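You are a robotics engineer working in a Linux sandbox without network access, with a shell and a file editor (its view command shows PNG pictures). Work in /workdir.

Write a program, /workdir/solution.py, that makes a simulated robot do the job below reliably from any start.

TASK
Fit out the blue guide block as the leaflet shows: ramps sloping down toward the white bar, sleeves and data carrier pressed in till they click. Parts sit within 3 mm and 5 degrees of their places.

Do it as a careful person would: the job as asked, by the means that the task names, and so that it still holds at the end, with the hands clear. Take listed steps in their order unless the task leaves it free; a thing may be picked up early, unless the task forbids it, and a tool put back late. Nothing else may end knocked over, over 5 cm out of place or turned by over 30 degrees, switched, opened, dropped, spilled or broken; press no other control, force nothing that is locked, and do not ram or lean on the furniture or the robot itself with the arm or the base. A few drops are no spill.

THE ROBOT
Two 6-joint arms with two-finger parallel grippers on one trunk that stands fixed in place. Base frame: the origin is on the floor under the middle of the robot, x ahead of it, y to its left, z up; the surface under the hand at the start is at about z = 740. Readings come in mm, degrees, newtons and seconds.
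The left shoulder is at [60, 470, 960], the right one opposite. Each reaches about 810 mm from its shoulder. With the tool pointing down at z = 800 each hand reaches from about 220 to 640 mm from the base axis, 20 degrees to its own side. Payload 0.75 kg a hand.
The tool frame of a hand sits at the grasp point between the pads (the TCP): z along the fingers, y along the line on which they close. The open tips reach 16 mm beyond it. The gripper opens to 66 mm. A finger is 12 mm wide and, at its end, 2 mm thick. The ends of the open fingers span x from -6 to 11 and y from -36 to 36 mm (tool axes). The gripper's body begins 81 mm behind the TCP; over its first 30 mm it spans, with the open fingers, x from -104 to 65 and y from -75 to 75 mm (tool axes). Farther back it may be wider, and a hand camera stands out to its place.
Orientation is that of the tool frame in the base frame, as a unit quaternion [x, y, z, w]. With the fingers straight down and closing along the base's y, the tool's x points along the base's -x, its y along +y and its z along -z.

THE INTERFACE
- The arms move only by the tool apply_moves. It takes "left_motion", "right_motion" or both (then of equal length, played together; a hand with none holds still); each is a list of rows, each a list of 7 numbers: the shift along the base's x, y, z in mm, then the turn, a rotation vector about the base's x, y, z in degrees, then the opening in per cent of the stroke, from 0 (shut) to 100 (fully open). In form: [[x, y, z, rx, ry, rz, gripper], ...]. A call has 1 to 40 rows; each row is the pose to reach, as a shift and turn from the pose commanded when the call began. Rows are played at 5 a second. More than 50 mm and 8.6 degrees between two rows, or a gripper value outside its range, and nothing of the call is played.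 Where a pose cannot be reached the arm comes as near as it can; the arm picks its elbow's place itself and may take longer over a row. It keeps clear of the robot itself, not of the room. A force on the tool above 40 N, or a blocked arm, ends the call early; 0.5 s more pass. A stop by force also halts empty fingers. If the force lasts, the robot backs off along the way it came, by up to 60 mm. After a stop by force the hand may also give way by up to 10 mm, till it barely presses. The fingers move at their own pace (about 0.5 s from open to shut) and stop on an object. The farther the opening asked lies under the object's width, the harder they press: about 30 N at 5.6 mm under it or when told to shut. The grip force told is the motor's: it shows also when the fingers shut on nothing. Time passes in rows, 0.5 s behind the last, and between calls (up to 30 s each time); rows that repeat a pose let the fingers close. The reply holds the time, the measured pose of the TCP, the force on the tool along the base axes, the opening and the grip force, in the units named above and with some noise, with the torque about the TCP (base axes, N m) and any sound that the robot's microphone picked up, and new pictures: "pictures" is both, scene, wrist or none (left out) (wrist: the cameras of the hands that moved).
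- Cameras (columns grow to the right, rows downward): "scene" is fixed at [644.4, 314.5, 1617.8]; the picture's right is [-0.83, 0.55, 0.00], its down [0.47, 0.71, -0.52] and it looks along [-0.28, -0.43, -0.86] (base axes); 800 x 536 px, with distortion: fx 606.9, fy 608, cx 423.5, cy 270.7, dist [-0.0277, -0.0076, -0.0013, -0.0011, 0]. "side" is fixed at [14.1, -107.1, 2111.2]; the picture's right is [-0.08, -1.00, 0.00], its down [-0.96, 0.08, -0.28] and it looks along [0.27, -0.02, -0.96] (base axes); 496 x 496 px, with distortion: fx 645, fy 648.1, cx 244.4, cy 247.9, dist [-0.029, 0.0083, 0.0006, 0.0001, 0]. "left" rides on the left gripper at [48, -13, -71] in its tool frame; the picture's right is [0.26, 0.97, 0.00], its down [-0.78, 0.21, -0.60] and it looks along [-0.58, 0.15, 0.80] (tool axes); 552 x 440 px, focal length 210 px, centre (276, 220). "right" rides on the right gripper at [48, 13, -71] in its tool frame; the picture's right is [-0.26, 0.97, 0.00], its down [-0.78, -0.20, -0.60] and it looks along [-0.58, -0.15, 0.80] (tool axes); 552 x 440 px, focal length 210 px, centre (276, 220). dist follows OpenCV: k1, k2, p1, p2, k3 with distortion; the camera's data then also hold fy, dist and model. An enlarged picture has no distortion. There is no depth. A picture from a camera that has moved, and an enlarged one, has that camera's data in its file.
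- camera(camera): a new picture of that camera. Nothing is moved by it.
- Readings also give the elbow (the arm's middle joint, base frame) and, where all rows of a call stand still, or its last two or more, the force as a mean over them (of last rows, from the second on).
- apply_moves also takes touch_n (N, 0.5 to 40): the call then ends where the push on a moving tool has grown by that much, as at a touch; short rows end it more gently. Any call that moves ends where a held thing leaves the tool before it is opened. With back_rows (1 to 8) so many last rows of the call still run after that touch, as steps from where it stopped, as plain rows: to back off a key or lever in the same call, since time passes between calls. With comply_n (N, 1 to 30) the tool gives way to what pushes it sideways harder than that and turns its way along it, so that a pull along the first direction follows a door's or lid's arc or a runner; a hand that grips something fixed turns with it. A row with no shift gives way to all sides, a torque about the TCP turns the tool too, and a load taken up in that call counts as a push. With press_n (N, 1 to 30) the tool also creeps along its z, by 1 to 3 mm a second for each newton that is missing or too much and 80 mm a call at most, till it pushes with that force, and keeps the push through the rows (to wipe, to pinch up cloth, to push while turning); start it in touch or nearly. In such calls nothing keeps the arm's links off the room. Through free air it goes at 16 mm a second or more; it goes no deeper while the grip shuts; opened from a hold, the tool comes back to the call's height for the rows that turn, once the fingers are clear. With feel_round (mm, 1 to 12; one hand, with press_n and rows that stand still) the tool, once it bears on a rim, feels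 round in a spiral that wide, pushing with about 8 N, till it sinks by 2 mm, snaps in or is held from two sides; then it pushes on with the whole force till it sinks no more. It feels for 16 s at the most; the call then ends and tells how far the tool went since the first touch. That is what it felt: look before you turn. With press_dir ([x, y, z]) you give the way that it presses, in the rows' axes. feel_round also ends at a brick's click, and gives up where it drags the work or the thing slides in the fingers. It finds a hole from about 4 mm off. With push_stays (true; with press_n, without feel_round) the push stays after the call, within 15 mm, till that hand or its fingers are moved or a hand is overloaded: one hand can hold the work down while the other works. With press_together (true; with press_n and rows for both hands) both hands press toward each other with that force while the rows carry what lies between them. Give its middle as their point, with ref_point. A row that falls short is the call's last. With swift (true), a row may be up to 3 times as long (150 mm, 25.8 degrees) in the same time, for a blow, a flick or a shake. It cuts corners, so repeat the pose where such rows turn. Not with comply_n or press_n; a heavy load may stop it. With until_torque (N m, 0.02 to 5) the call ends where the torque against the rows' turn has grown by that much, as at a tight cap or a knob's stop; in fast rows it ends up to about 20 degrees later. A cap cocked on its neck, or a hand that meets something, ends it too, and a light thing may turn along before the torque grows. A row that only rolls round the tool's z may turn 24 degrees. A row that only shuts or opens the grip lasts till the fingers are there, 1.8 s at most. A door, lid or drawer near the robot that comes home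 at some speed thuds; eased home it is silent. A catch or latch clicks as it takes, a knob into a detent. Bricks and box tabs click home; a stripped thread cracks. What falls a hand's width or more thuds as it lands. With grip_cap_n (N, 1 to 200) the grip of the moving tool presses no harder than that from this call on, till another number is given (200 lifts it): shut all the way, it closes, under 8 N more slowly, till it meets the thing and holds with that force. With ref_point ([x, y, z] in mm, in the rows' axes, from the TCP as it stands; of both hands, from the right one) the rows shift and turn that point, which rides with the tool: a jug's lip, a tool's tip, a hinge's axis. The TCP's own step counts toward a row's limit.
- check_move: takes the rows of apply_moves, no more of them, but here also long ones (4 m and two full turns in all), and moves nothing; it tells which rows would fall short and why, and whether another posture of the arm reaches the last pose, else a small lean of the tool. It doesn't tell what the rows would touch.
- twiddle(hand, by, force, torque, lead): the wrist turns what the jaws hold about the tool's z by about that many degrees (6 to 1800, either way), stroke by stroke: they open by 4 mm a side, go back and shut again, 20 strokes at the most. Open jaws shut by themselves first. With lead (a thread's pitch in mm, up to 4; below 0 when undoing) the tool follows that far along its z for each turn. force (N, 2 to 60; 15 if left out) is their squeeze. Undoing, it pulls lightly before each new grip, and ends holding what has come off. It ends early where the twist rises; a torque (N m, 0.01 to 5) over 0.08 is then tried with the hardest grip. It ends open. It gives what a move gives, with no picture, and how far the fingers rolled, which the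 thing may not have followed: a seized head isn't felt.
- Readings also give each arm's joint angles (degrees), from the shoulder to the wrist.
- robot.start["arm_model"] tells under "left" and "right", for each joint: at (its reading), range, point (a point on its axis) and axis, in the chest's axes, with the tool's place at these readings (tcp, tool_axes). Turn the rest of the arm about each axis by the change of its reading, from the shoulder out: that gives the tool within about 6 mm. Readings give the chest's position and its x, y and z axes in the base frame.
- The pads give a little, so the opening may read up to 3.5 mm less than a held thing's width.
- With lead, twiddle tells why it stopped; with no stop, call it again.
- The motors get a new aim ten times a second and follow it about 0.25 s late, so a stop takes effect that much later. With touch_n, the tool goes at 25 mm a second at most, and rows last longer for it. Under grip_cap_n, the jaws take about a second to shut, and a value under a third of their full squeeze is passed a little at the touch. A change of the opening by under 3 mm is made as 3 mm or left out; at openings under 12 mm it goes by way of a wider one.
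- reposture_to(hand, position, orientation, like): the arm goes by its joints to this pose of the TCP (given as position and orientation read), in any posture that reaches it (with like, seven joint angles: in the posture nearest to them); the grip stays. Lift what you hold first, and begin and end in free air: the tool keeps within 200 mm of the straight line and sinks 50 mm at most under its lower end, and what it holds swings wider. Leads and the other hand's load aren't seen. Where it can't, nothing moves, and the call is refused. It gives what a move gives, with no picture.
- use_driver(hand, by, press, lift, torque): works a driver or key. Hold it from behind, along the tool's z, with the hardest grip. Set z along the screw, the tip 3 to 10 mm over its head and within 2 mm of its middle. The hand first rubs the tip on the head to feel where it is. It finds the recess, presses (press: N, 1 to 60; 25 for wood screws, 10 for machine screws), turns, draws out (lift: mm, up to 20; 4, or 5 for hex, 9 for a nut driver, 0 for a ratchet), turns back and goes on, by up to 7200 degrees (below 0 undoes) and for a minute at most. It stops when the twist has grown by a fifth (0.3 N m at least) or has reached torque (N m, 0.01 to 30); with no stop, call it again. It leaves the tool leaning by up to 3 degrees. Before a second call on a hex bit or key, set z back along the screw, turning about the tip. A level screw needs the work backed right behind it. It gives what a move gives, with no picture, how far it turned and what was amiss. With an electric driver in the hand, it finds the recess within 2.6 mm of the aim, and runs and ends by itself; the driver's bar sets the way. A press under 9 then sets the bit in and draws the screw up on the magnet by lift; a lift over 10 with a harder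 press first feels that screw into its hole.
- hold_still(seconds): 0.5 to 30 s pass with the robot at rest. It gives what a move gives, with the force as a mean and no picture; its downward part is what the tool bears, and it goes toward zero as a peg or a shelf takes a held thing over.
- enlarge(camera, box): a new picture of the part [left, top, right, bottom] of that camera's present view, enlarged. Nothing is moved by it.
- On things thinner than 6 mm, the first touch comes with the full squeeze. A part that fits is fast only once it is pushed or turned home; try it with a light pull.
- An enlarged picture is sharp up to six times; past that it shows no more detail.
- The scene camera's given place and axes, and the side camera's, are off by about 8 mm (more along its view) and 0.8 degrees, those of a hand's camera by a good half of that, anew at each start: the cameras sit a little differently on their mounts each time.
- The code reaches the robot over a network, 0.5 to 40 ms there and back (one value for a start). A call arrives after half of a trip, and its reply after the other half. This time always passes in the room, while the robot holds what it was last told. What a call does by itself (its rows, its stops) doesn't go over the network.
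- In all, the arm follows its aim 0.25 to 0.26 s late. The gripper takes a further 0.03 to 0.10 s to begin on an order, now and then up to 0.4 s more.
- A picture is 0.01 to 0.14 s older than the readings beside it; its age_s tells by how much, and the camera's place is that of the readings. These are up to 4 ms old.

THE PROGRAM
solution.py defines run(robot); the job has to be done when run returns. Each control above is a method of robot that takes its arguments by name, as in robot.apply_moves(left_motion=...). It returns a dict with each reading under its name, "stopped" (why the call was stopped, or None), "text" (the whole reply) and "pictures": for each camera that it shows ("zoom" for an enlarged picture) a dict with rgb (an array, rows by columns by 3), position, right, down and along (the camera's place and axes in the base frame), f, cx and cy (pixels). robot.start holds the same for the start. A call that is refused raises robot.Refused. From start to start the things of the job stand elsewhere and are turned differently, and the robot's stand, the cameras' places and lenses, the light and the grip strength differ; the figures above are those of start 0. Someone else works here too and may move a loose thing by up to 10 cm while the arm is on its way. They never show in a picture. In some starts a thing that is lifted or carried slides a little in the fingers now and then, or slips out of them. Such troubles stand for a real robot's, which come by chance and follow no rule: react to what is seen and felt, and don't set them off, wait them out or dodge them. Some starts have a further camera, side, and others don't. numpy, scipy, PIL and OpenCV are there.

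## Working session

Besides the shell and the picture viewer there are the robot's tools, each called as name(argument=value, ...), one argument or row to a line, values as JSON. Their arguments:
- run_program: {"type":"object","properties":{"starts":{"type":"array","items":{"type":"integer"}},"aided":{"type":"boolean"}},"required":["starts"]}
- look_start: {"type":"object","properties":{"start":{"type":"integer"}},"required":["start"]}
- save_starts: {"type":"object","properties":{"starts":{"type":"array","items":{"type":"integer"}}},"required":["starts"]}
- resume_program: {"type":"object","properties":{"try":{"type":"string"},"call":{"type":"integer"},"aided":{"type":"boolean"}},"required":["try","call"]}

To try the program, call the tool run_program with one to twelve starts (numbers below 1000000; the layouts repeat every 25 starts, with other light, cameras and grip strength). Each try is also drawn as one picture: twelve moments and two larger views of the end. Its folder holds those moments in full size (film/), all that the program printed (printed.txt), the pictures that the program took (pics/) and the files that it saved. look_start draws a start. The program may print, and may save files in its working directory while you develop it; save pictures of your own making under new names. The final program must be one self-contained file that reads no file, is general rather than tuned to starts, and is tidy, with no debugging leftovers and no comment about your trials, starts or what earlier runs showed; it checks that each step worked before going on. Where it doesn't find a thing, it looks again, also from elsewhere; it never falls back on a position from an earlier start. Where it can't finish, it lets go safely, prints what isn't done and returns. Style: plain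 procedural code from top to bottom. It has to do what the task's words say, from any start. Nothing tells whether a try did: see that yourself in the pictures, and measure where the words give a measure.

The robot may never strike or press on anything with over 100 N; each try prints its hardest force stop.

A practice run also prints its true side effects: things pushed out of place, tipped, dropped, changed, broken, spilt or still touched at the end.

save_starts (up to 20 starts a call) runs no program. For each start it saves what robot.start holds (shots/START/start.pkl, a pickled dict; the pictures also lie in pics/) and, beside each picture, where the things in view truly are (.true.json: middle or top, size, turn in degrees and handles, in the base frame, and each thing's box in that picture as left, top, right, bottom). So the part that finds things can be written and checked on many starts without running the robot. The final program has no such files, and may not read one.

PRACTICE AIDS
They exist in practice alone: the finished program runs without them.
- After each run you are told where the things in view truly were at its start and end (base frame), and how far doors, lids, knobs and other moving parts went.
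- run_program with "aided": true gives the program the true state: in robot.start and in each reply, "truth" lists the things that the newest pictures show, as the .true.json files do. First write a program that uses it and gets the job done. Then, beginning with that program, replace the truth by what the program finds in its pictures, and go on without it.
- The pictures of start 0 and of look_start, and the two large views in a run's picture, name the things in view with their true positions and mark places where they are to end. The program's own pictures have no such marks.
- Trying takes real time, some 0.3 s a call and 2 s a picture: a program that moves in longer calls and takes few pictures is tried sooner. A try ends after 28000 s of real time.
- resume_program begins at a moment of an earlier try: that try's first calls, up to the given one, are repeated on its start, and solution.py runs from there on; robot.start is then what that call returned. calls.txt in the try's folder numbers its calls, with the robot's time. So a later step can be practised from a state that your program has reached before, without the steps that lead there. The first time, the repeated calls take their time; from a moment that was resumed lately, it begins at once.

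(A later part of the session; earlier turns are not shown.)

run_program(
  starts=[1017,2023,3014,4009,5013,6020],
)

```text
start 1017: the program ran to its end; ended at 927 s after 615 calls; force stops 0; side effects: none; picture: runs/025_start1017/film.png
truly, at the start (base frame, mm): guide block middle [466.0, -42.0, 782.0], turned -87.0 degrees; ramp shoe middle [479.0, 263.0, 759.0], turned -124.0 degrees; ramp shoe middle [533.0, 222.0, 759.0], turned -91.0 degrees; flat shoe middle [551.0, 282.0, 759.0], turned -151.0 degrees; flat shoe middle [595.0, 200.0, 759.0], turned 49.0 degrees; bolt sleeve middle [639.0, -227.0, 753.0], turned -63.0 degrees; bolt sleeve middle [485.0, -306.0, 750.0], turned 9.0 degrees; bolt sleeve middle [311.0, -196.0, 753.0], turned 106.0 degrees; bolt sleeve middle [677.0, -416.0, 753.0], turned -38.0 degrees; data carrier middle [309.0, -341.0, 751.0], turned -173.0 degrees
truly, at the end (base frame, mm): guide block middle [466.0, -42.0, 782.0], turned -86.0 degrees; ramp shoe middle [493.0, 38.0, 824.0], turned -86.0 degrees; ramp shoe middle [429.0, 34.0, 824.0], turned -86.0 degrees; flat shoe middle [439.0, -122.0, 824.0], turned 93.0 degrees; flat shoe middle [503.0, -118.0, 824.0], turned 93.0 degrees; bolt sleeve middle [408.0, -206.0, 821.0], turned -53.0 degrees; bolt sleeve middle [544.0, -197.0, 821.0], turned 69.0 degrees; bolt sleeve middle [524.0, 122.0, 821.0], turned 169.0 degrees; bolt sleeve middle [388.0, 114.0, 821.0], turned 28.0 degrees; data carrier middle [466.0, -42.0, 824.0], turned -108.0 degrees
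The guide block is fitted out.; wiggles 9 blocked 0 calls 616 pics 232 cpu 117

start 2023: the program ran to its end; ended at 697 s after 413 calls; force stops 0; side effects: none; picture: runs/025_start2023/film.png
truly, at the start (base frame, mm): guide block middle [417.0, -83.0, 782.0], turned -93.0 degrees; ramp shoe middle [279.0, 210.0, 759.0], turned 50.0 degrees; ramp shoe middle [411.0, 171.0, 759.0], turned -80.0 degrees; flat shoe middle [629.0, 376.0, 759.0], turned -108.0 degrees; flat shoe middle [451.0, 235.0, 759.0], turned -10.0 degrees; bolt sleeve middle [668.0, -243.0, 753.0], turned 111.0 degrees; bolt sleeve middle [479.0, -396.0, 761.0], turned -93.0 degrees; bolt sleeve middle [305.0, -384.0, 753.0], turned -66.0 degrees; bolt sleeve middle [595.0, -245.0, 753.0], turned -92.0 degrees; data carrier middle [665.0, -448.0, 751.0], turned -53.0 degrees; leaflet middle [749.0, 63.0, 873.0], turned -73.0 degrees
truly, at the end (base frame, mm): guide block middle [417.0, -83.0, 782.0], turned -93.0 degrees; ramp shoe middle [454.0, -7.0, 824.0], turned -93.0 degrees; ramp shoe middle [390.0, -3.0, 824.0], turned -93.0 degrees; flat shoe middle [445.0, -163.0, 824.0], turned 87.0 degrees; flat shoe middle [381.0, -159.0, 824.0], turned 87.0 degrees; bolt sleeve middle [476.0, -247.0, 821.0], turned -169.0 degrees; bolt sleeve middle [494.0, 73.0, 821.0], turned -38.0 degrees; bolt sleeve middle [358.0, 81.0, 821.0], turned 29.0 degrees; bolt sleeve middle [340.0, -239.0, 821.0], turned 176.0 degrees; data carrier middle [417.0, -83.0, 824.0], turned -6.0 degrees; blue hose plug middle [285.0, 655.0, 747.0], turned 90.0 degrees; green hose plug middle [330.0, 655.0, 747.0], turned 90.0 degrees; red hose plug middle [375.0, 655.0, 747.0],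 turned 90.0 degrees; yellow hose plug middle [420.0, 655.0, 747.0], turned 90.0 degrees
The guide block is fitted out.; wiggles 5 blocked 0 calls 414 pics 104 cpu 56

start 3014: the program ran to its end; ended at 612 s after 380 calls; force stops 0; side effects: none; picture: runs/025_start3014/film.png
truly, at the start (base frame, mm): guide block middle [418.0, -94.0, 782.0], turned -86.0 degrees; ramp shoe middle [413.0, 263.0, 759.0], turned 66.0 degrees; ramp shoe middle [501.0, 249.0, 759.0], turned -84.0 degrees; flat shoe middle [606.0, 201.0, 759.0], turned 84.0 degrees; flat shoe middle [544.0, 307.0, 759.0], turned -6.0 degrees; bolt sleeve middle [530.0, -467.0, 753.0], turned -168.0 degrees; bolt sleeve middle [322.0, -375.0, 753.0], turned -36.0 degrees; bolt sleeve middle [389.0, -362.0, 753.0], turned -164.0 degrees; bolt sleeve middle [609.0, -416.0, 753.0], turned -109.0 degrees; data carrier middle [606.0, -23.0, 751.0], turned 123.0 degrees
truly, at the end (base frame, mm): guide block middle [386.0, -100.0, 782.0], turned -89.0 degrees; ramp shoe middle [417.0, -21.0, 824.0], turned -89.0 degrees; ramp shoe middle [353.0, -23.0, 824.0], turned -89.0 degrees; flat shoe middle [420.0, -177.0, 824.0], turned 91.0 degrees; flat shoe middle [356.0, -179.0, 824.0], turned -89.0 degrees; bolt sleeve middle [451.0, 62.0, 821.0], turned -85.0 degrees; bolt sleeve middle [458.0, -258.0, 821.0], turned -24.0 degrees; bolt sleeve middle [322.0, -261.0, 821.0], turned -142.0 degrees; bolt sleeve middle [315.0, 59.0, 821.0], turned -60.0 degrees; data carrier middle [386.0, -100.0, 824.0], turned -114.0 degrees; red hose plug middle [375.0, 655.0, 747.0], turned 90.0 degrees; yellow hose plug middle [420.0, 655.0, 747.0], turned 90.0 degrees
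   pushed [  5.79 -33.06  -2.53] [-4.66 -6.12 -2.53]; The guide block is fitted out.; wiggles 2 blocked 0 calls 381 pics 99 cpu 55

start 4009: the program ran to its end; ended at 671 s after 413 calls; force stops 0; side effects: none; picture: runs/025_start4009/film.png
truly, at the start (base frame, mm): guide block middle [415.0, -79.0, 782.0], turned -71.0 degrees; ramp shoe middle [337.0, 272.0, 759.0], turned 115.0 degrees; ramp shoe middle [582.0, 232.0, 759.0], turned -110.0 degrees; flat shoe middle [698.0, 240.0, 759.0], turned -117.0 degrees; flat shoe middle [407.0, 258.0, 759.0], turned -155.0 degrees; bolt sleeve middle [423.0, -347.0, 753.0], turned 61.0 degrees; bolt sleeve middle [427.0, -478.0, 753.0], turned -25.0 degrees; bolt sleeve middle [734.0, -280.0, 753.0], turned -2.0 degrees; bolt sleeve middle [325.0, -363.0, 753.0], turned 157.0 degrees; data carrier middle [615.0, -85.0, 751.0], turned -45.0 degrees
truly, at the end (base frame, mm): guide block middle [415.0, -79.0, 782.0], turned -71.0 degrees; ramp shoe middle [359.0, -15.0, 824.0], turned -71.0 degrees; ramp shoe middle [420.0, 5.0, 824.0], turned -71.0 degrees; flat shoe middle [470.0, -143.0, 824.0], turned 109.0 degrees; flat shoe middle [410.0, -163.0, 824.0], turned 109.0 degrees; bolt sleeve middle [299.0, 51.0, 821.0], turned 88.0 degrees; bolt sleeve middle [428.0, 94.0, 821.0], turned 145.0 degrees; bolt sleeve middle [531.0, -209.0, 821.0], turned 121.0 degrees; bolt sleeve middle [402.0, -252.0, 821.0], turned 175.0 degrees; data carrier middle [415.0, -79.0, 824.0], turned 16.0 degrees; blue hose plug middle [285.0, 655.0, 747.0], turned 90.0 degrees; green hose plug middle [330.0, 655.0, 747.0], turned 90.0 degrees; red hose plug middle [375.0, 655.0, 747.0], turned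 90.0 degrees; yellow hose plug middle [420.0, 655.0, 747.0], turned 90.0 degrees
The guide block is fitted out.; wiggles 3 blocked 0 calls 414 pics 108 cpu 67

start 5013: the program ran to its end; ended at 654 s after 399 calls; force stops 0; side effects: none; picture: runs/025_start5013/film.png
truly, at the start (base frame, mm): guide block middle [386.0, -93.0, 782.0], turned 93.0 degrees; ramp shoe middle [704.0, 194.0, 759.0], turned -29.0 degrees; ramp shoe middle [616.0, 176.0, 759.0], turned -67.0 degrees; flat shoe middle [576.0, 103.0, 759.0], turned 15.0 degrees; flat shoe middle [524.0, 291.0, 759.0], turned 160.0 degrees; bolt sleeve middle [546.0, -490.0, 753.0], turned -174.0 degrees; bolt sleeve middle [434.0, -454.0, 753.0], turned 44.0 degrees; bolt sleeve middle [537.0, -115.0, 753.0], turned 61.0 degrees; bolt sleeve middle [438.0, -338.0, 753.0], turned -123.0 degrees; data carrier middle [604.0, -265.0, 751.0], turned -150.0 degrees; red hose plug middle [375.0, 655.0, 747.0], turned 90.0 degrees; green hose plug middle [330.0, 655.0, 747.0], turned 90.0 degrees; yellow hose plug middle [420.0, 655.0, 747.0], turned 90.0 degrees; blue hose plug middle [285.0, 655.0, 747.0], turned 90.0 degrees
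truly, at the end (base frame, mm): guide block middle [386.0, -93.0, 782.0], turned 93.0 degrees; ramp shoe middle [358.0, -173.0, 824.0], turned 93.0 degrees; ramp shoe middle [422.0, -169.0, 824.0], turned 93.0 degrees; flat shoe middle [349.0, -17.0, 824.0], turned -87.0 degrees; flat shoe middle [413.0, -14.0, 824.0], turned -87.0 degrees; bolt sleeve middle [462.0, -249.0, 821.0], turned -139.0 degrees; bolt sleeve middle [444.0, 70.0, 821.0], turned 128.0 degrees; bolt sleeve middle [309.0, 63.0, 821.0], turned 95.0 degrees; bolt sleeve middle [327.0, -257.0, 821.0], turned -108.0 degrees; data carrier middle [386.0, -93.0, 824.0], turned -126.0 degrees; blue hose plug middle [285.0, 655.0, 747.0], turned 90.0 degrees; green hose plug middle [330.0, 655.0, 747.0], turned 90.0 degrees; red hose plug middle [375.0, 655.0, 747.0], turned 90.0 degrees; yellow hose plug middle [420.0, 655.0, 747.0], turned 90.0 degrees
The guide block is fitted out.; wiggles 3 blocked 0 calls 400 pics 106 cpu 63

start 6020: the program ran to its end; ended at 678 s after 418 calls; force stops 0; side effects: none; picture: runs/025_start6020/film.png
truly, at the start (base frame, mm): guide block middle [474.0, -73.0, 782.0], turned -87.0 degrees; ramp shoe middle [697.0, 200.0, 759.0], turned -85.0 degrees; ramp shoe middle [531.0, 245.0, 759.0], turned -81.0 degrees; flat shoe middle [466.0, 216.0, 759.0], turned 2.0 degrees; flat shoe middle [612.0, 199.0, 759.0], turned 42.0 degrees; bolt sleeve middle [600.0, -191.0, 753.0], turned -21.0 degrees; bolt sleeve middle [298.0, -317.0, 753.0], turned 89.0 degrees; bolt sleeve middle [304.0, -265.0, 753.0], turned 45.0 degrees; bolt sleeve middle [623.0, -372.0, 753.0], turned 12.0 degrees; data carrier middle [475.0, -482.0, 751.0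], turned 79.0 degrees; leaflet middle [771.0, -112.0, 873.0], turned -98.0 degrees
truly, at the end (base frame, mm): guide block middle [473.0, -74.0, 782.0], turned -88.0 degrees; ramp shoe middle [502.0, 6.0, 824.0], turned -88.0 degrees; ramp shoe middle [437.0, 3.0, 824.0], turned -88.0 degrees; flat shoe middle [444.0, -153.0, 824.0], turned -88.0 degrees; flat shoe middle [508.0, -150.0, 824.0], turned -87.0 degrees; bolt sleeve middle [547.0, -231.0, 821.0], turned -18.0 degrees; bolt sleeve middle [411.0, -236.0, 821.0], turned 91.0 degrees; bolt sleeve middle [534.0, 89.0, 821.0], turned 59.0 degrees; bolt sleeve middle [398.0, 83.0, 821.0], turned 31.0 degrees; data carrier middle [473.0, -74.0, 824.0], turned 123.0 degrees
The guide block is fitted out.; wiggles 3 blocked 0 calls 419 pics 100 cpu 54
```

```bash
cd /workdir && ls && cat final.sh && wc -l src/*
```

```text
devlib.py
dv.py
ed.py
ev.py
exlib.py
exp1.py
exp2.py
exp2b.py
exp3.py
exp4.py
final.sh
kin.py
lg.py
mk.sh
mont.py
my
old
pics
runs
shots
solution.py
src
start0
t1.py
t10.py
t11.py
t12.py
t13.py
t14.py
t15.py
t16.py
t17.py
t18.py
t19.py
t2.py
t20.py
t21.py
t22.py
t23.py
t24.py
t25.py
t26.py
t27.py
t28.py
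t29.py
t3.py
t30.py
t31.py
t32.py
t33.py
t34.py
t35.py
t36.py
t37.py
t38.py
t39.py
t4.py
t40.py
t41.py
t42.py
t43.py
t44.py
t45.py
t46.py
t47.py
t48.py
t49.py
t5.py
t50.py
t51.py
t52.py
t53.py
t54.py
t55.py
t56.py
t57.py
t58.py
t59.py
t6.py
t60.py
t61.py
t62.py
t63.py
t64.py
t65.py
t66.py
t67.py
t7.py
t8.py
t9.py
tr.sh
vis0.py
x_drop.py
x_drop2.py
x_res.py
#!/bin/bash
cd /workdir; cat src/head.txt src/[a-y]_*.py | grep -v '#DEV$' | cat -s > /tmp/f.py
python - <<'P'
import re,ast
s=open('/workdir/src/head.txt').read()+''.join(open(f).read() for f in sorted(__import__('glob').glob('/workdir/src/[a-y]_*.py')))
s=''.join(l for l in s.splitlines(True) if not l.rstrip().endswith('#DEV'))
s=re.sub(r'\n+(# -{20})',r'\n\n\n\1',s); s=re.sub(r'\n{4,}','\n\n\n',s)
ast.parse(s); open('/workdir/solution.py','w').write(s)
P
   84 src/a_base.py
  104 src/b_shapes.py
   94 src/c_arm.py
  206 src/d_fit.py
   95 src/e_sight.py
  223 src/f_plan.py
  224 src/g_move.py
  259 src/h_find.py
    6 src/head.txt
  345 src/j_job.py
  130 src/k_main.py
 1770 total
```

```bash
cd /workdir && ./final.sh && awk 'length>120' solution.py; grep -n "print(\|DEV\|snap" solution.py; python -c "import solution"; wc solution.py; sed -n 1,520p solution.py
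```

```text
830:    if "snap" in str(reply.get("heard")):
1023:        print(refusal)
1687:        print(f"Setback: {setback}")
1739:    print("Not done: " + ", ".join(undone) if undone else "The guide block is fitted out.")
 1739 10567 81101 solution.py
"""Fit out the blue guide block: the data carrier, two ramp shoes, two flat shoes and four bolt sleeves.

Things are found by fitting their outlines to the pictures, and the block serves as the gauge by which
each arm's errors are learnt. Every part is looked at from close by, gripped, measured in the hand,
lowered into its place, pressed home and checked before the next one is taken.
"""
import itertools

import cv2
import numpy as np
from scipy.spatial import ConvexHull
from scipy.spatial.transform import Rotation


# ---------------------------------------------------------------- poses (mm, degrees)

UP = np.array([0.0, 0.0, 1.0])


def turn(axis, angle):
    c, s = np.cos(np.radians(angle)), np.sin(np.radians(angle))
    return np.array({"x": [[1, 0, 0], [0, c, -s], [0, s, c]],
                     "y": [[c, 0, s], [0, 1, 0], [-s, 0, c]],
                     "z": [[c, -s, 0], [s, c, 0], [0, 0, 1]]}[axis])


def pose(rotation=np.eye(3), place=(0, 0, 0)):
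    T = np.eye(4)
    T[:3, :3], T[:3, 3] = rotation, place
    return T


def shift(x, y, z):
    return pose(place=(x, y, z))


def raised(T, height):
    return shift(0, 0, height) @ T


def inverse(T):
    return pose(T[:3, :3].T, -T[:3, :3].T @ T[:3, 3])


def carry(T, points):
    return np.asarray(points, float) @ T[:3, :3].T + T[:3, 3]


def unit(v):
    return v / (np.linalg.norm(v, axis=-1, keepdims=True) + 1e-12)


def rotation_vector(R):
    return Rotation.from_matrix(R).as_rotvec(degrees=True)


def nudge(step):
    """The pose of a six-vector: a shift, then a rotation vector."""
    return pose(Rotation.from_rotvec(step[3:], degrees=True).as_matrix(), step[:3])


def gap(A, B):
    """The six-vector that leads from pose A to pose B, in A's axes."""
    D = inverse(A) @ B
    return np.r_[D[:3, 3], rotation_vector(D[:3, :3])]


def slopes(function, values, which=range(6)):
    """How a function's results change with some of its values."""
    here = function(values)
    return np.array([function(values + .01 * (np.arange(len(values)) == i)) - here for i in which]).T / .01


def spread_about(T, frame, sigmas):
    """The covariance of a pose, in its own axes, when it rides on a frame that is unsure by these six amounts."""
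    rates = slopes(lambda step: gap(T, frame @ nudge(step) @ inverse(frame) @ T), np.zeros(6))
    return rates @ np.diag(np.square(sigmas)) @ rates.T


def level_spread(T, sideways, upward, tilt, spin):
    return spread_about(T, shift(*T[:3, 3]), [sideways, sideways, upward, tilt, tilt, spin])


def heading(v):
    return np.degrees(np.arctan2(v[1], v[0]))


# ---------------------------------------------------------------- shapes
# A shape has convex "hulls" (planes, for hiding and for clearance) and edge samples (for fitting).
# A sample is: point, tangent, outward direction, the normals of its two faces, sharp or not, and
# the colour by which its inside exceeds its outside (zero: any change).

TABLE_Z, BLOCK_Z = 740.0, 825.0
ANY, BRIGHTER, DARKER = (0, 0, 0), (.6, .6, .6), (0, -.7, -.7)
BLUER, WHITER, YELLOWER = (-.7, 0, .7), (1, 0, 0), (.5, .3, -.8)


def box(x0, x1, y0, y1, z0, z1):
    return np.array([[x, y, z] for x in (x0, x1) for y in (y0, y1) for z in (z0, z1)], float)


def ring(radius, z, count=48):
    a = np.arange(count) * 2 * np.pi / count
    return np.c_[radius * np.cos(a), radius * np.sin(a), np.full(count, z)]


def lathe(*profile):
    return np.vstack([ring(radius, z) for radius, z in profile])


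def prism(half_width, *profile):
    return np.array([[x, y, z] for x, z in profile for y in (-half_width, half_width)], float)


def hull_planes(corners):
    return np.unique(ConvexHull(corners).equations.round(6), axis=0)


def line_samples(a, b, out, faces, sharp, colour, step):
    length = np.linalg.norm(b - a)
    count = max(1, int(length / step))
    return [np.r_[a + (b - a) * (i + .5) / count, (b - a) / length, out, *faces, sharp, colour]
            for i in range(count)]


def hull_samples(corners, colour, step):
    """Outlines and creases of a convex piece. The two creases of a narrow chamfer count as outline only."""
    hull, samples = ConvexHull(corners), []
    for i, neighbours in enumerate(hull.neighbors):
        for k, j in enumerate(neighbours):
            n, m = hull.equations[i, :3], hull.equations[j, :3]
            if i < j and n @ m < .9999:
                a, b = corners[np.delete(hull.simplices[i], k)]
                samples += line_samples(a, b, unit(n + m), (n, m), n @ m < .5, colour, step)
    return samples


def mark_samples(outline, colour, step, face=UP):
    """A figure on a top or bottom face, its outline given anticlockwise."""
    return [s for a, b in zip(outline, np.roll(outline, -1, 0))
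            for s in line_samples(a, b, np.cross(unit(b - a), UP), (face, face), True, colour, step)]


def circles(face, *rings):
    return [s for radius, z, count in rings for s in mark_samples(ring(radius, z, count), ANY, 2, face)]


def rim_samples(outline, chamfer, colour, step):
    """The chamfered mouth of a hole: its lower edge, or the upper one where that hides it."""
    samples = []
    for a, b in zip(outline, np.roll(outline, -1, 0)):
        out = np.cross(unit(b - a), UP)
        slope = unit(UP - out)
        samples += line_samples(a - chamfer * UP, b - chamfer * UP, out, (slope, slope), True, colour, step)
        samples += line_samples(a + chamfer * out, b + chamfer * out, out, (UP, slope), False, colour, step)
    return samples


def shape(pieces, colour=ANY, marks=(), step=2.0):
    samples = [s for piece in pieces for s in hull_samples(piece, colour, step)] + list(marks)
    return {"corners": np.vstack(pieces), "hulls": [hull_planes(piece) for piece in pieces],
            "edges": np.array(samples)}


def rectangle(x, y, half_x, half_y):
    return np.array([[-1, -1, 0], [1, -1, 0], [1, 1, 0], [-1, 1, 0]]) * [half_x, half_y, 0] + [x, y, 0]


# The block's frame: origin in the middle of its top, the white bar toward -x.
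CORNER_HOLES = [(x, y) for x in (-160, 160) for y in (-68, 68)]
POCKETS = [(x, y) for x in (-78, 78) for y in (-32, 32)]
BLOCK = shape([box(-190, 190, -83, 83, -20, 0)], BLUER, step=4, marks=(
    mark_samples(rectangle(-176, 0, 7.1, 50.2), WHITER, 3)
    + mark_samples(np.array([[-125.2, -66.3, 0], [-104.4, -73.5, 0], [-104.4, -59, 0]]), WHITER, 3)
    + rim_samples(ring(15.0, 0, 36), .8, DARKER, 3)
    + [s for x, y in POCKETS for s in rim_samples(rectangle(x, y, 24, 9), .8, DARKER, 2.5)]
    + [s for x, y in CORNER_HOLES for s in rim_samples(ring(8.0, 0, 24) + [x, y, 0], .8, DARKER, 3)]))
BLOCK["edges"][BLOCK["edges"][:, 2] < -1, 16:] = ANY

LEAFLET = shape([prism(210, (-97, 0), (-95, 0), (44, 265), (42, 265))], BRIGHTER, step=10)

# A part's frame: origin in the middle of its foot, z up; a ramp slopes down toward -x.
SHAPES = {
    "carrier": shape([lathe((16.85, 22), (18.05, 20.8), (18.05, 12)), lathe((14.8, 12), (14.8, 1), (13.8, 0))],
                     YELLOWER),
    "ramp": shape([prism(8.7, (-23.8, 0), (23.8, 0), (23.8, 36.5), (22.3, 38), (2, 38), (-23.8, 24.5))]),
    "flat": shape([prism(8.8, (-23.8, 0), (23.8, 0), (23.8, 36.5), (22.3, 38), (-22.3, 38), (-23.8, 36.5))]),
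    "sleeve": shape([lathe((12.05, 26.3), (12.05, 18)), lathe((7.85, 18), (7.85, 1), (6.85, 0))],
                    marks=circles(UP, (11.3, 27, 36), (5.2, 27, 16), (4.45, 26.3, 24))
                    + circles(-UP, (6.85, 0, 28), (4.45, 0, 28))),
}


# ---------------------------------------------------------------- the arms and what is learnt about them

SIDE = {"left": 1.0, "right": -1.0}
UPPER_ARM, FOREARM, HAND_LENGTH = np.array([59.55, 0.0, 300.0]), 300.0, 199.7
LOWEST, HIGHEST = np.array([-120, -60, 23, -100, 14, -168]), np.array([120, 68, 160, 100, 120, 168])
ARM = {hand: {} for hand in SIDE}

# The unknowns: the block's x, y and turn; for each arm the errors of its joint readings, of its
# foot and of its camera's mount; the errors of the fixed cameras.
SLOTS = {"block": np.arange(3), "left": np.arange(3, 18), "right": np.arange(18, 33),
         "scene": np.arange(33, 39), "side": np.arange(39, 45)}
FIRST_DOUBT = np.array([15, 15, 4] + 2 * [1, 1, 1, 3, 3, 3, 4, 3, 3, 4, 4, 5, .4, .4, .4] + 2 * [7, 7, 12, .8, .8, .8])
KNOWN = {"values": np.zeros(45), "doubt": np.diag(FIRST_DOUBT ** 2)}


def shoulder(hand):
    return np.array([60.0, 470.0 * SIDE[hand], 960.0])


def chain(hand, q):
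    """The tool's pose at these joint angles, and the elbow's and the wrist's places."""
    upper = turn("z", q[0]) @ turn("y", q[1])
    fore = upper @ turn("y", q[2]) @ turn("z", q[3])
    tool = fore @ turn("y", q[4]) @ turn("z", q[5])
    elbow = shoulder(hand) + upper @ UPPER_ARM
    wrist = elbow + FOREARM * fore[:, 2]
    return pose(tool, wrist + HAND_LENGTH * tool[:, 2]), elbow, wrist


def tool_pose(hand, q, values=None):
    """Where the tool truly is when the joints read q."""
    errors = (KNOWN["values"] if values is None else values)[SLOTS[hand]]
    return shift(*errors[6:9]) @ chain(hand, q + errors[:6])[0]


def unchain(hand, T):
    """The joint angles for a pose of the tool, or for a stack of them; NaN where it is out of reach."""
    x, y, z = np.moveaxis(T[..., :3, 3] - HAND_LENGTH * T[..., :3, 2] - shoulder(hand), -1, 0)
    upper, kink = np.linalg.norm(UPPER_ARM), np.arctan2(UPPER_ARM[0], UPPER_ARM[2])
    cosine = (x * x + y * y + z * z - upper ** 2 - FOREARM ** 2) / (2 * upper * FOREARM)
    bend = np.arccos(np.where(abs(cosine) < 1, cosine, np.nan))
    waist = np.arctan2(y, x)
    pitch = np.arctan2(np.hypot(x, y), z) - np.arctan2(FOREARM * np.sin(bend), upper + FOREARM * cosine)
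    c, s, pitch_c, pitch_s = np.cos(waist), np.sin(waist), np.cos(pitch + bend), np.sin(pitch + bend)
    fore = np.array([[c * pitch_c, s * pitch_c, -pitch_s], [-s, c, 0 * c], [c * pitch_s, s * pitch_s, pitch_c]])
    W = np.einsum("ij...,...jk->ik...", fore, T[..., :3, :3])
    q = [waist, pitch - kink, bend + kink,
         np.arctan2(W[1, 2], W[0, 2]), np.arccos(np.clip(W[2, 2], -1, 1)), np.arctan2(W[2, 1], -W[2, 0])]
    return np.degrees(np.stack(q, -1))


def joints_for(hand, T):
    """The joint readings that truly put the tool at T."""
    errors = KNOWN["values"][SLOTS[hand]]
    return unchain(hand, shift(*-errors[6:9]) @ T) - errors[:6]


def joint_margin(q):
    return np.nan_to_num(np.minimum(q - LOWEST, HIGHEST - q).min(-1), nan=-99.0)


def read_joints(hand, reply):
    """The joint angles of a reply, made finer by its readings of the tool's and the elbow's places."""
    flip = -SIDE[hand]
    q = np.array(reply[hand + "_joint angles"])[[0, 1, 3, 4, 5, 6]] * [flip, 1, 1, flip, 1, flip]
    tool = pose(Rotation.from_quat(reply[hand + "_orientation"]).as_matrix(), reply[hand + "_position"])

    def misses(change):
        T, elbow, _ = chain(hand, q + change)
        return np.r_[gap(tool, T), elbow - reply[hand + "_elbow"], 1.7 * change]

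    return q - np.linalg.lstsq(slopes(misses, np.zeros(6)), misses(np.zeros(6)), rcond=None)[0]


def mount(hand, values):
    """The hand camera's pose in the tool's frame."""
    s = SIDE[hand]
    right, along = unit(np.array([.257 * s, .9664, 0])), unit(np.array([-.5777, .1536 * s, .8016]))
    down = unit(np.cross(along, right))
    return pose(np.c_[np.cross(down, along), down, along], (48, -13 * s, -71)) @ nudge(values[SLOTS[hand]][9:])


def block_pose(values=None):
    x, y, angle = (KNOWN["values"] if values is None else values)[SLOTS["block"]]
    return pose(turn("z", angle), (x, y, BLOCK_Z))


def forget(name, values=0.0):
    """Go back to the first doubt about some of the unknowns."""
    slots = SLOTS[name]
    KNOWN["values"][slots] = values
    KNOWN["doubt"][slots], KNOWN["doubt"][:, slots] = 0, 0
    KNOWN["doubt"][slots, slots] = np.square(FIRST_DOUBT[slots])


# ---------------------------------------------------------------- fitting shapes to pictures
# A view is a picture with its lens and its camera's pose ("eye"); "covers" are the (pose, hulls)
# of whatever may stand in the way.


def pixels(view, points):
    """Pixel places and camera-frame places of points of the world."""
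    local = carry(inverse(view["eye"]), points)
    return local[..., :2] / np.maximum(local[..., 2:], 1.0) * view["f"] + view["centre"], local


def in_picture(view, points, border=3):
    uv, local = pixels(view, points)
    size = np.array(view["rgb"].shape[1::-1])
    return (local[..., 2] > 15) & ((uv > border) & (uv < size - 1 - border)).all(-1)


def blurred(view, sigma):
    """A picture's red, green, blue and hue. The hue shows steel against the table, and does not show shadows."""
    sigma = max(.7, 2 ** (round(2 * np.log2(sigma)) / 2))
    if sigma not in view["blurs"]:
        rgb = view["rgb"].astype(np.float32)
        red, _, blue = cv2.split(cv2.GaussianBlur(rgb, (0, 0), .8))
        hue = 5 * view["level"] * np.clip((blue - red) / (blue + red + .3 * view["level"]), -.2, .1)
        view["blurs"][sigma] = cv2.GaussianBlur(np.dstack([rgb, hue]).astype(np.float32), (0, 0), sigma)
    return view["blurs"][sigma]


def colours_at(image, uv):
    uv = np.asarray(uv, np.float32)
    grid = uv.reshape(len(uv), -1, 2)
    found = cv2.remap(image, grid[..., 0], grid[..., 1], cv2.INTER_LINEAR, borderMode=cv2.BORDER_REPLICATE)
    return found.reshape(uv.shape[:-1] + image.shape[2:])


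def hidden(points, eye, covers, margin):
    """Which points have one of the covers, grown by margin, between them and the eye."""
    result = np.zeros(len(points), bool)
    for T, hulls in covers:
        start, end = carry(inverse(T), points), carry(inverse(T), eye)
        for planes in hulls:
            a = start @ planes[:, :3].T + planes[:, 3] - margin
            b = end @ planes[:, :3].T + planes[:, 3] - margin
            t = a / np.where(abs(a - b) < 1e-9, 1e-9, a - b)
            first, last = np.where(a > 0, t, 0).max(1), np.where(b > 0, t, 1).min(1)
            result |= (first < last) & ~((a > 0) & (b > 0)).any(1)
    return result


def visible_edges(view, model, T, covers):
    """The edge samples of a model at pose T that the view shows: point, tangent, outward, colour, outline."""
    edges, eye = model["edges"], view["eye"][:3, 3]
    sight = unit(carry(inverse(T), eye) - edges[:, :3])
    first, second = (sight * edges[:, 9:12]).sum(1), (sight * edges[:, 12:15]).sum(1)
    outline = (first > 0) != (second > 0)
    keep = outline | ((edges[:, 15] > 0) & (np.minimum(first, second) > .03))
    keep &= abs((sight * edges[:, 3:6]).sum(1)) < .97
    keep[keep] = in_picture(view, carry(T, edges[keep, :3]))
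    points = carry(T, edges[keep, :3])
    own = [(T, model["hulls"])] if len(model["hulls"]) > 1 else []
    keep[keep] = ~hidden(points, eye, covers, 1.0) & ~hidden(points, eye, own, -.1)
    edges, outline = edges[keep], outline[keep]
    crease = ~outline & (abs(edges[:, 9:12] - edges[:, 12:15]).sum(1) > 0)
    return edges[:, :3], edges[:, 3:6], edges[:, 6:9], edges[:, 16:19] * ~crease[:, None], ~crease


def edge_geometry(view, T, points, tangents, outward):
    """Pixel places, tangents and outward normals of edge samples, and how a nudge of T moves them."""
    uv, local = pixels(view, carry(T, points))
    along = unit(pixels(view, carry(T, points + .1 * tangents))[0] - uv)
    normal = along[:, ::-1] * [-1, 1]
    normal *= np.where(((pixels(view, carry(T, points + .1 * outward))[0] - uv) * normal).sum(1) < 0, -1, 1)[:, None]
    pull = np.c_[normal, -(normal * local[:, :2]).sum(1) / local[:, 2]] * view["f"] / local[:, 2:]
    pull = pull @ view["eye"][:3, :3].T @ T[:3, :3]
    return uv, along, normal, np.c_[pull, np.radians(np.cross(points, pull))]


def contrast(change, colour):
    """How strongly a change of colour (inside minus outside) is the one that is looked for."""
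    signed = (change[..., :3] * colour).sum(-1)
    return np.where(abs(colour).sum(-1) > 0, np.maximum(signed, 0), np.linalg.norm(change, axis=-1))


def edge_candidates(view, uv, along, normal, colour, reach):
    """For each sample the offsets of the three best edges within reach pixels, and their strengths (0 to 1)."""
    step = max(.5, reach / 10)
    s = np.arange(-round(reach / step) - 3, round(reach / step) + 4) * step
    image = blurred(view, 1.2 * step)
    line = uv[:, None] + normal[:, None] * s[:, None]
    profile = sum(colours_at(image, line + k * step * along[:, None]) for k in (-4, -2, 0, 2, 4)) / 5
    response = contrast(profile[:, :-4] - profile[:, 4:], colour[:, None])
    before, here, after = response[:, :-2], response[:, 1:-1], response[:, 2:]
    peaks = np.where((here > before) & (here >= after), here, 0)
    best = np.argsort(-peaks, axis=1)[:, :3]
    before, here, after, peaks = (np.take_along_axis(v, best, 1) for v in (before, here, after, peaks))
    bow = np.minimum(before - 2 * here + after, -1e-6)
    offsets = s[3:-3][best] + step * np.clip(.5 * (before - after) / bow, -1, 1)
    floor = .045 * view["level"] + 1.2 * view["grain"] / max(1, step)
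    return offsets, peaks ** 2 / (peaks ** 2 + floor ** 2) * np.sqrt(peaks / (peaks[:, :1] + 1e-6))


def no_fit(T):
    return {"pose": T, "info": np.zeros((6, 6)), "share": 0.0, "count": 0}


def worth(found):
    return found["count"] * found["share"] ** 2


def best_of(fits):
    return max(fits, key=worth, default=no_fit(np.eye(4)))


def fit(view, model, guess, spread, covers=(), reach=10.0, prior=None):
    """Fit a model's pose to the edges of a view.

    spread is the covariance of the prior pose, reach how many pixels the edges may be off. Gives
    the pose, the information that the picture holds about it, how many edge samples were found,
    and which share of the visible outline.
    """
    prior = guess if prior is None else prior
    stiffness = np.linalg.inv(spread)
    T, least_reach = guess, max(2.0, .6 * view["f"] / np.linalg.norm(guess[:3, 3] - view["eye"][:3, 3]))
    reach = max(reach, least_reach)
    while True:
        points, tangents, outward, colour, outline = visible_edges(view, model, T, covers)
        if len(points) < 8:
            return no_fit(T)
        uv, along, normal, rates = edge_geometry(view, T, points, tangents, outward)
        offsets, strength = edge_candidates(view, uv, along, normal, colour, reach)
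        scale = np.linalg.norm(rates[:, :3], axis=1)
        finest = np.hypot(.35, .12 * scale)
        step, drawn = np.zeros(6), gap(T, prior)
        for width in (.6, .45, .35, .28, .22, .22):
            sigma = np.maximum(finest, width * reach)[:, None]
            miss = offsets - (rates @ step)[:, None]
            belief = strength * np.exp(-.5 * (miss / sigma) ** 2)
            belief /= belief.sum(1, keepdims=True) + .15
            weight = belief.sum(1) / sigma[:, 0] ** 2 * np.where(outline, .25, .1)
            target = (belief * offsets).sum(1) / (belief.sum(1) + 1e-9)
            info = (rates.T * weight) @ rates
            step = np.linalg.solve(info + stiffness, (rates.T * weight) @ target + stiffness @ drawn)
        T = T @ nudge(step)
        if reach <= least_reach:
            close = (strength * (abs(miss) < 2.2 * finest[:, None])).max(1)
            result = {"pose": T, "info": info, "share": close @ outline / (outline.sum() + 1), "count": close.sum()}
            return result
        reach = max(least_reach, reach * .65)


def fit_widely(view, model, prior, spread, covers):
    """As fit, but from several first guesses where the prior leaves the edges far off."""
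    points, tangents, outward, _, _ = visible_edges(view, model, prior, covers)
    if len(points) < 8:
        return no_fit(prior)
    rates = edge_geometry(view, prior, points, tangents, outward)[3]
    root = np.linalg.cholesky(spread)
    _, sizes, ways = np.linalg.svd(rates @ root / np.sqrt(len(points)), full_matrices=False)
    reach = np.clip(3.5 * np.linalg.norm(sizes), 3, 14)
    steps = [np.zeros(6)]
    for size, way in zip(sizes[:3], ways):
        if size > 3.5:
            steps = [step + k * root @ way for step in steps for k in (0, -1.3, 1.3)]
    best = best_of(fit(view, model, prior @ nudge(step), spread, covers, reach, prior) for step in steps)
    return best if len(steps) == 1 else fit(view, model, best["pose"], spread, covers, 3, prior)


def sweep(view, model, guess, covers, span, step):
    """Slide a guess sideways by up to span mm. Where it meets most edges: score, pose and step in pixels."""
    edges = visible_edges(view, model, guess, covers)
    if len(edges[0]) < 12:
        return []
    points, tangents, outward, colour, _ = (v[::len(v) // 70 + 1] for v in edges)
    _, _, normal, rates = edge_geometry(view, guess, points, tangents, outward)
    stride = step * np.median(np.linalg.norm(rates[:, :3], axis=1))
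    slides = np.stack(np.meshgrid(*2 * [np.arange(-span, span + 1e-6, step)], 0), -1)[:, :, 0]
    uv = pixels(view, carry(guess, points) + slides.reshape(-1, 1, 3))[0]
    image, across = blurred(view, .35 * stride), max(1, .5 * stride) * normal
    response = contrast(colours_at(image, uv - across) - colours_at(image, uv + across), colour) ** 2
    scores = (response / (response + (.1 * view["level"]) ** 2)).sum(1).reshape(slides.shape[:2]) / (len(points) + 8)
    peaks = scores == cv2.dilate(scores, np.ones((3, 3)))
    best = np.argsort(-scores[peaks])[:2]
    return [(score, shift(*slide) @ guess, stride) for score, slide in zip(scores[peaks][best], slides[peaks][best])]


def search(view, model, guesses, covers, span, step, spread):
    """The best fit of a model that is known to stand somewhere near one of the guesses."""
    swept = sorted((peak for guess in guesses for peak in sweep(view, model, guess, covers, span, step)),
                   key=lambda peak: -peak[0])
    return best_of(fit(view, model, T, level_spread(T, *spread), covers, max(3, 1.2 * stride))
                   for _, T, stride in swept[:8])


def make_view(picture, eye):
    rgb = picture["rgb"]
    rough = rgb[::2, 1:, 1].astype(float) - rgb[::2, :-1, 1]
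    return {"rgb": rgb, "eye": eye, "f": picture["f"], "centre": np.array([picture["cx"], picture["cy"]]) - .5,
            "blurs": {}, "level": np.percentile(rgb[::4, ::4].max(-1), 70),
            "grain": np.minimum(abs(rough), 12).mean()}


def given_eye(picture):
    u, _, v = np.linalg.svd(np.array([picture["right"], picture["down"], picture["along"]]).T)
    return pose(u @ v, picture["position"])


# ---------------------------------------------------------------- looking

LENSES = {}
# One finger, y counted outward from its half of the opening.
FINGER_CORNERS = np.array([[-2, .5, 16], [8.2, .5, 16], [-2, 2, 16], [8.2, 2, 16], [-26, 7, -48], [27, 7, -48],
                           [-8, 13, -10], [12, 13, -10], [-24, 27, -45], [25, 27, -45], [-22, 8, -71], [22, 8, -71],
                           [-22, 27, -71], [22, 27, -71]])


def finger_corners(opening, side):
    return (FINGER_CORNERS + [0, opening / 2, 0]) * [1, side, 1]


def camera_pose(view, values=None):
    values = KNOWN["values"] if values is None else values
    camera = view["camera"]
    if camera in SIDE:
        return tool_pose(camera, view["joints"], values) @ mount(camera, values)
    return view["given"] @ nudge(values[SLOTS[camera]])


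def as_view(camera, picture):
    if np.any(picture.get("dist")):
        lens = [np.array([[picture["f"], 0, picture["cx"] - .5], [0, fy, picture["cy"] - .5], [0, 0, 1]])
                for fy in (picture["fy"], picture["f"])]
        picture = dict(picture, rgb=cv2.undistort(picture["rgb"], lens[0], np.array(picture["dist"]), None, lens[1]))
```

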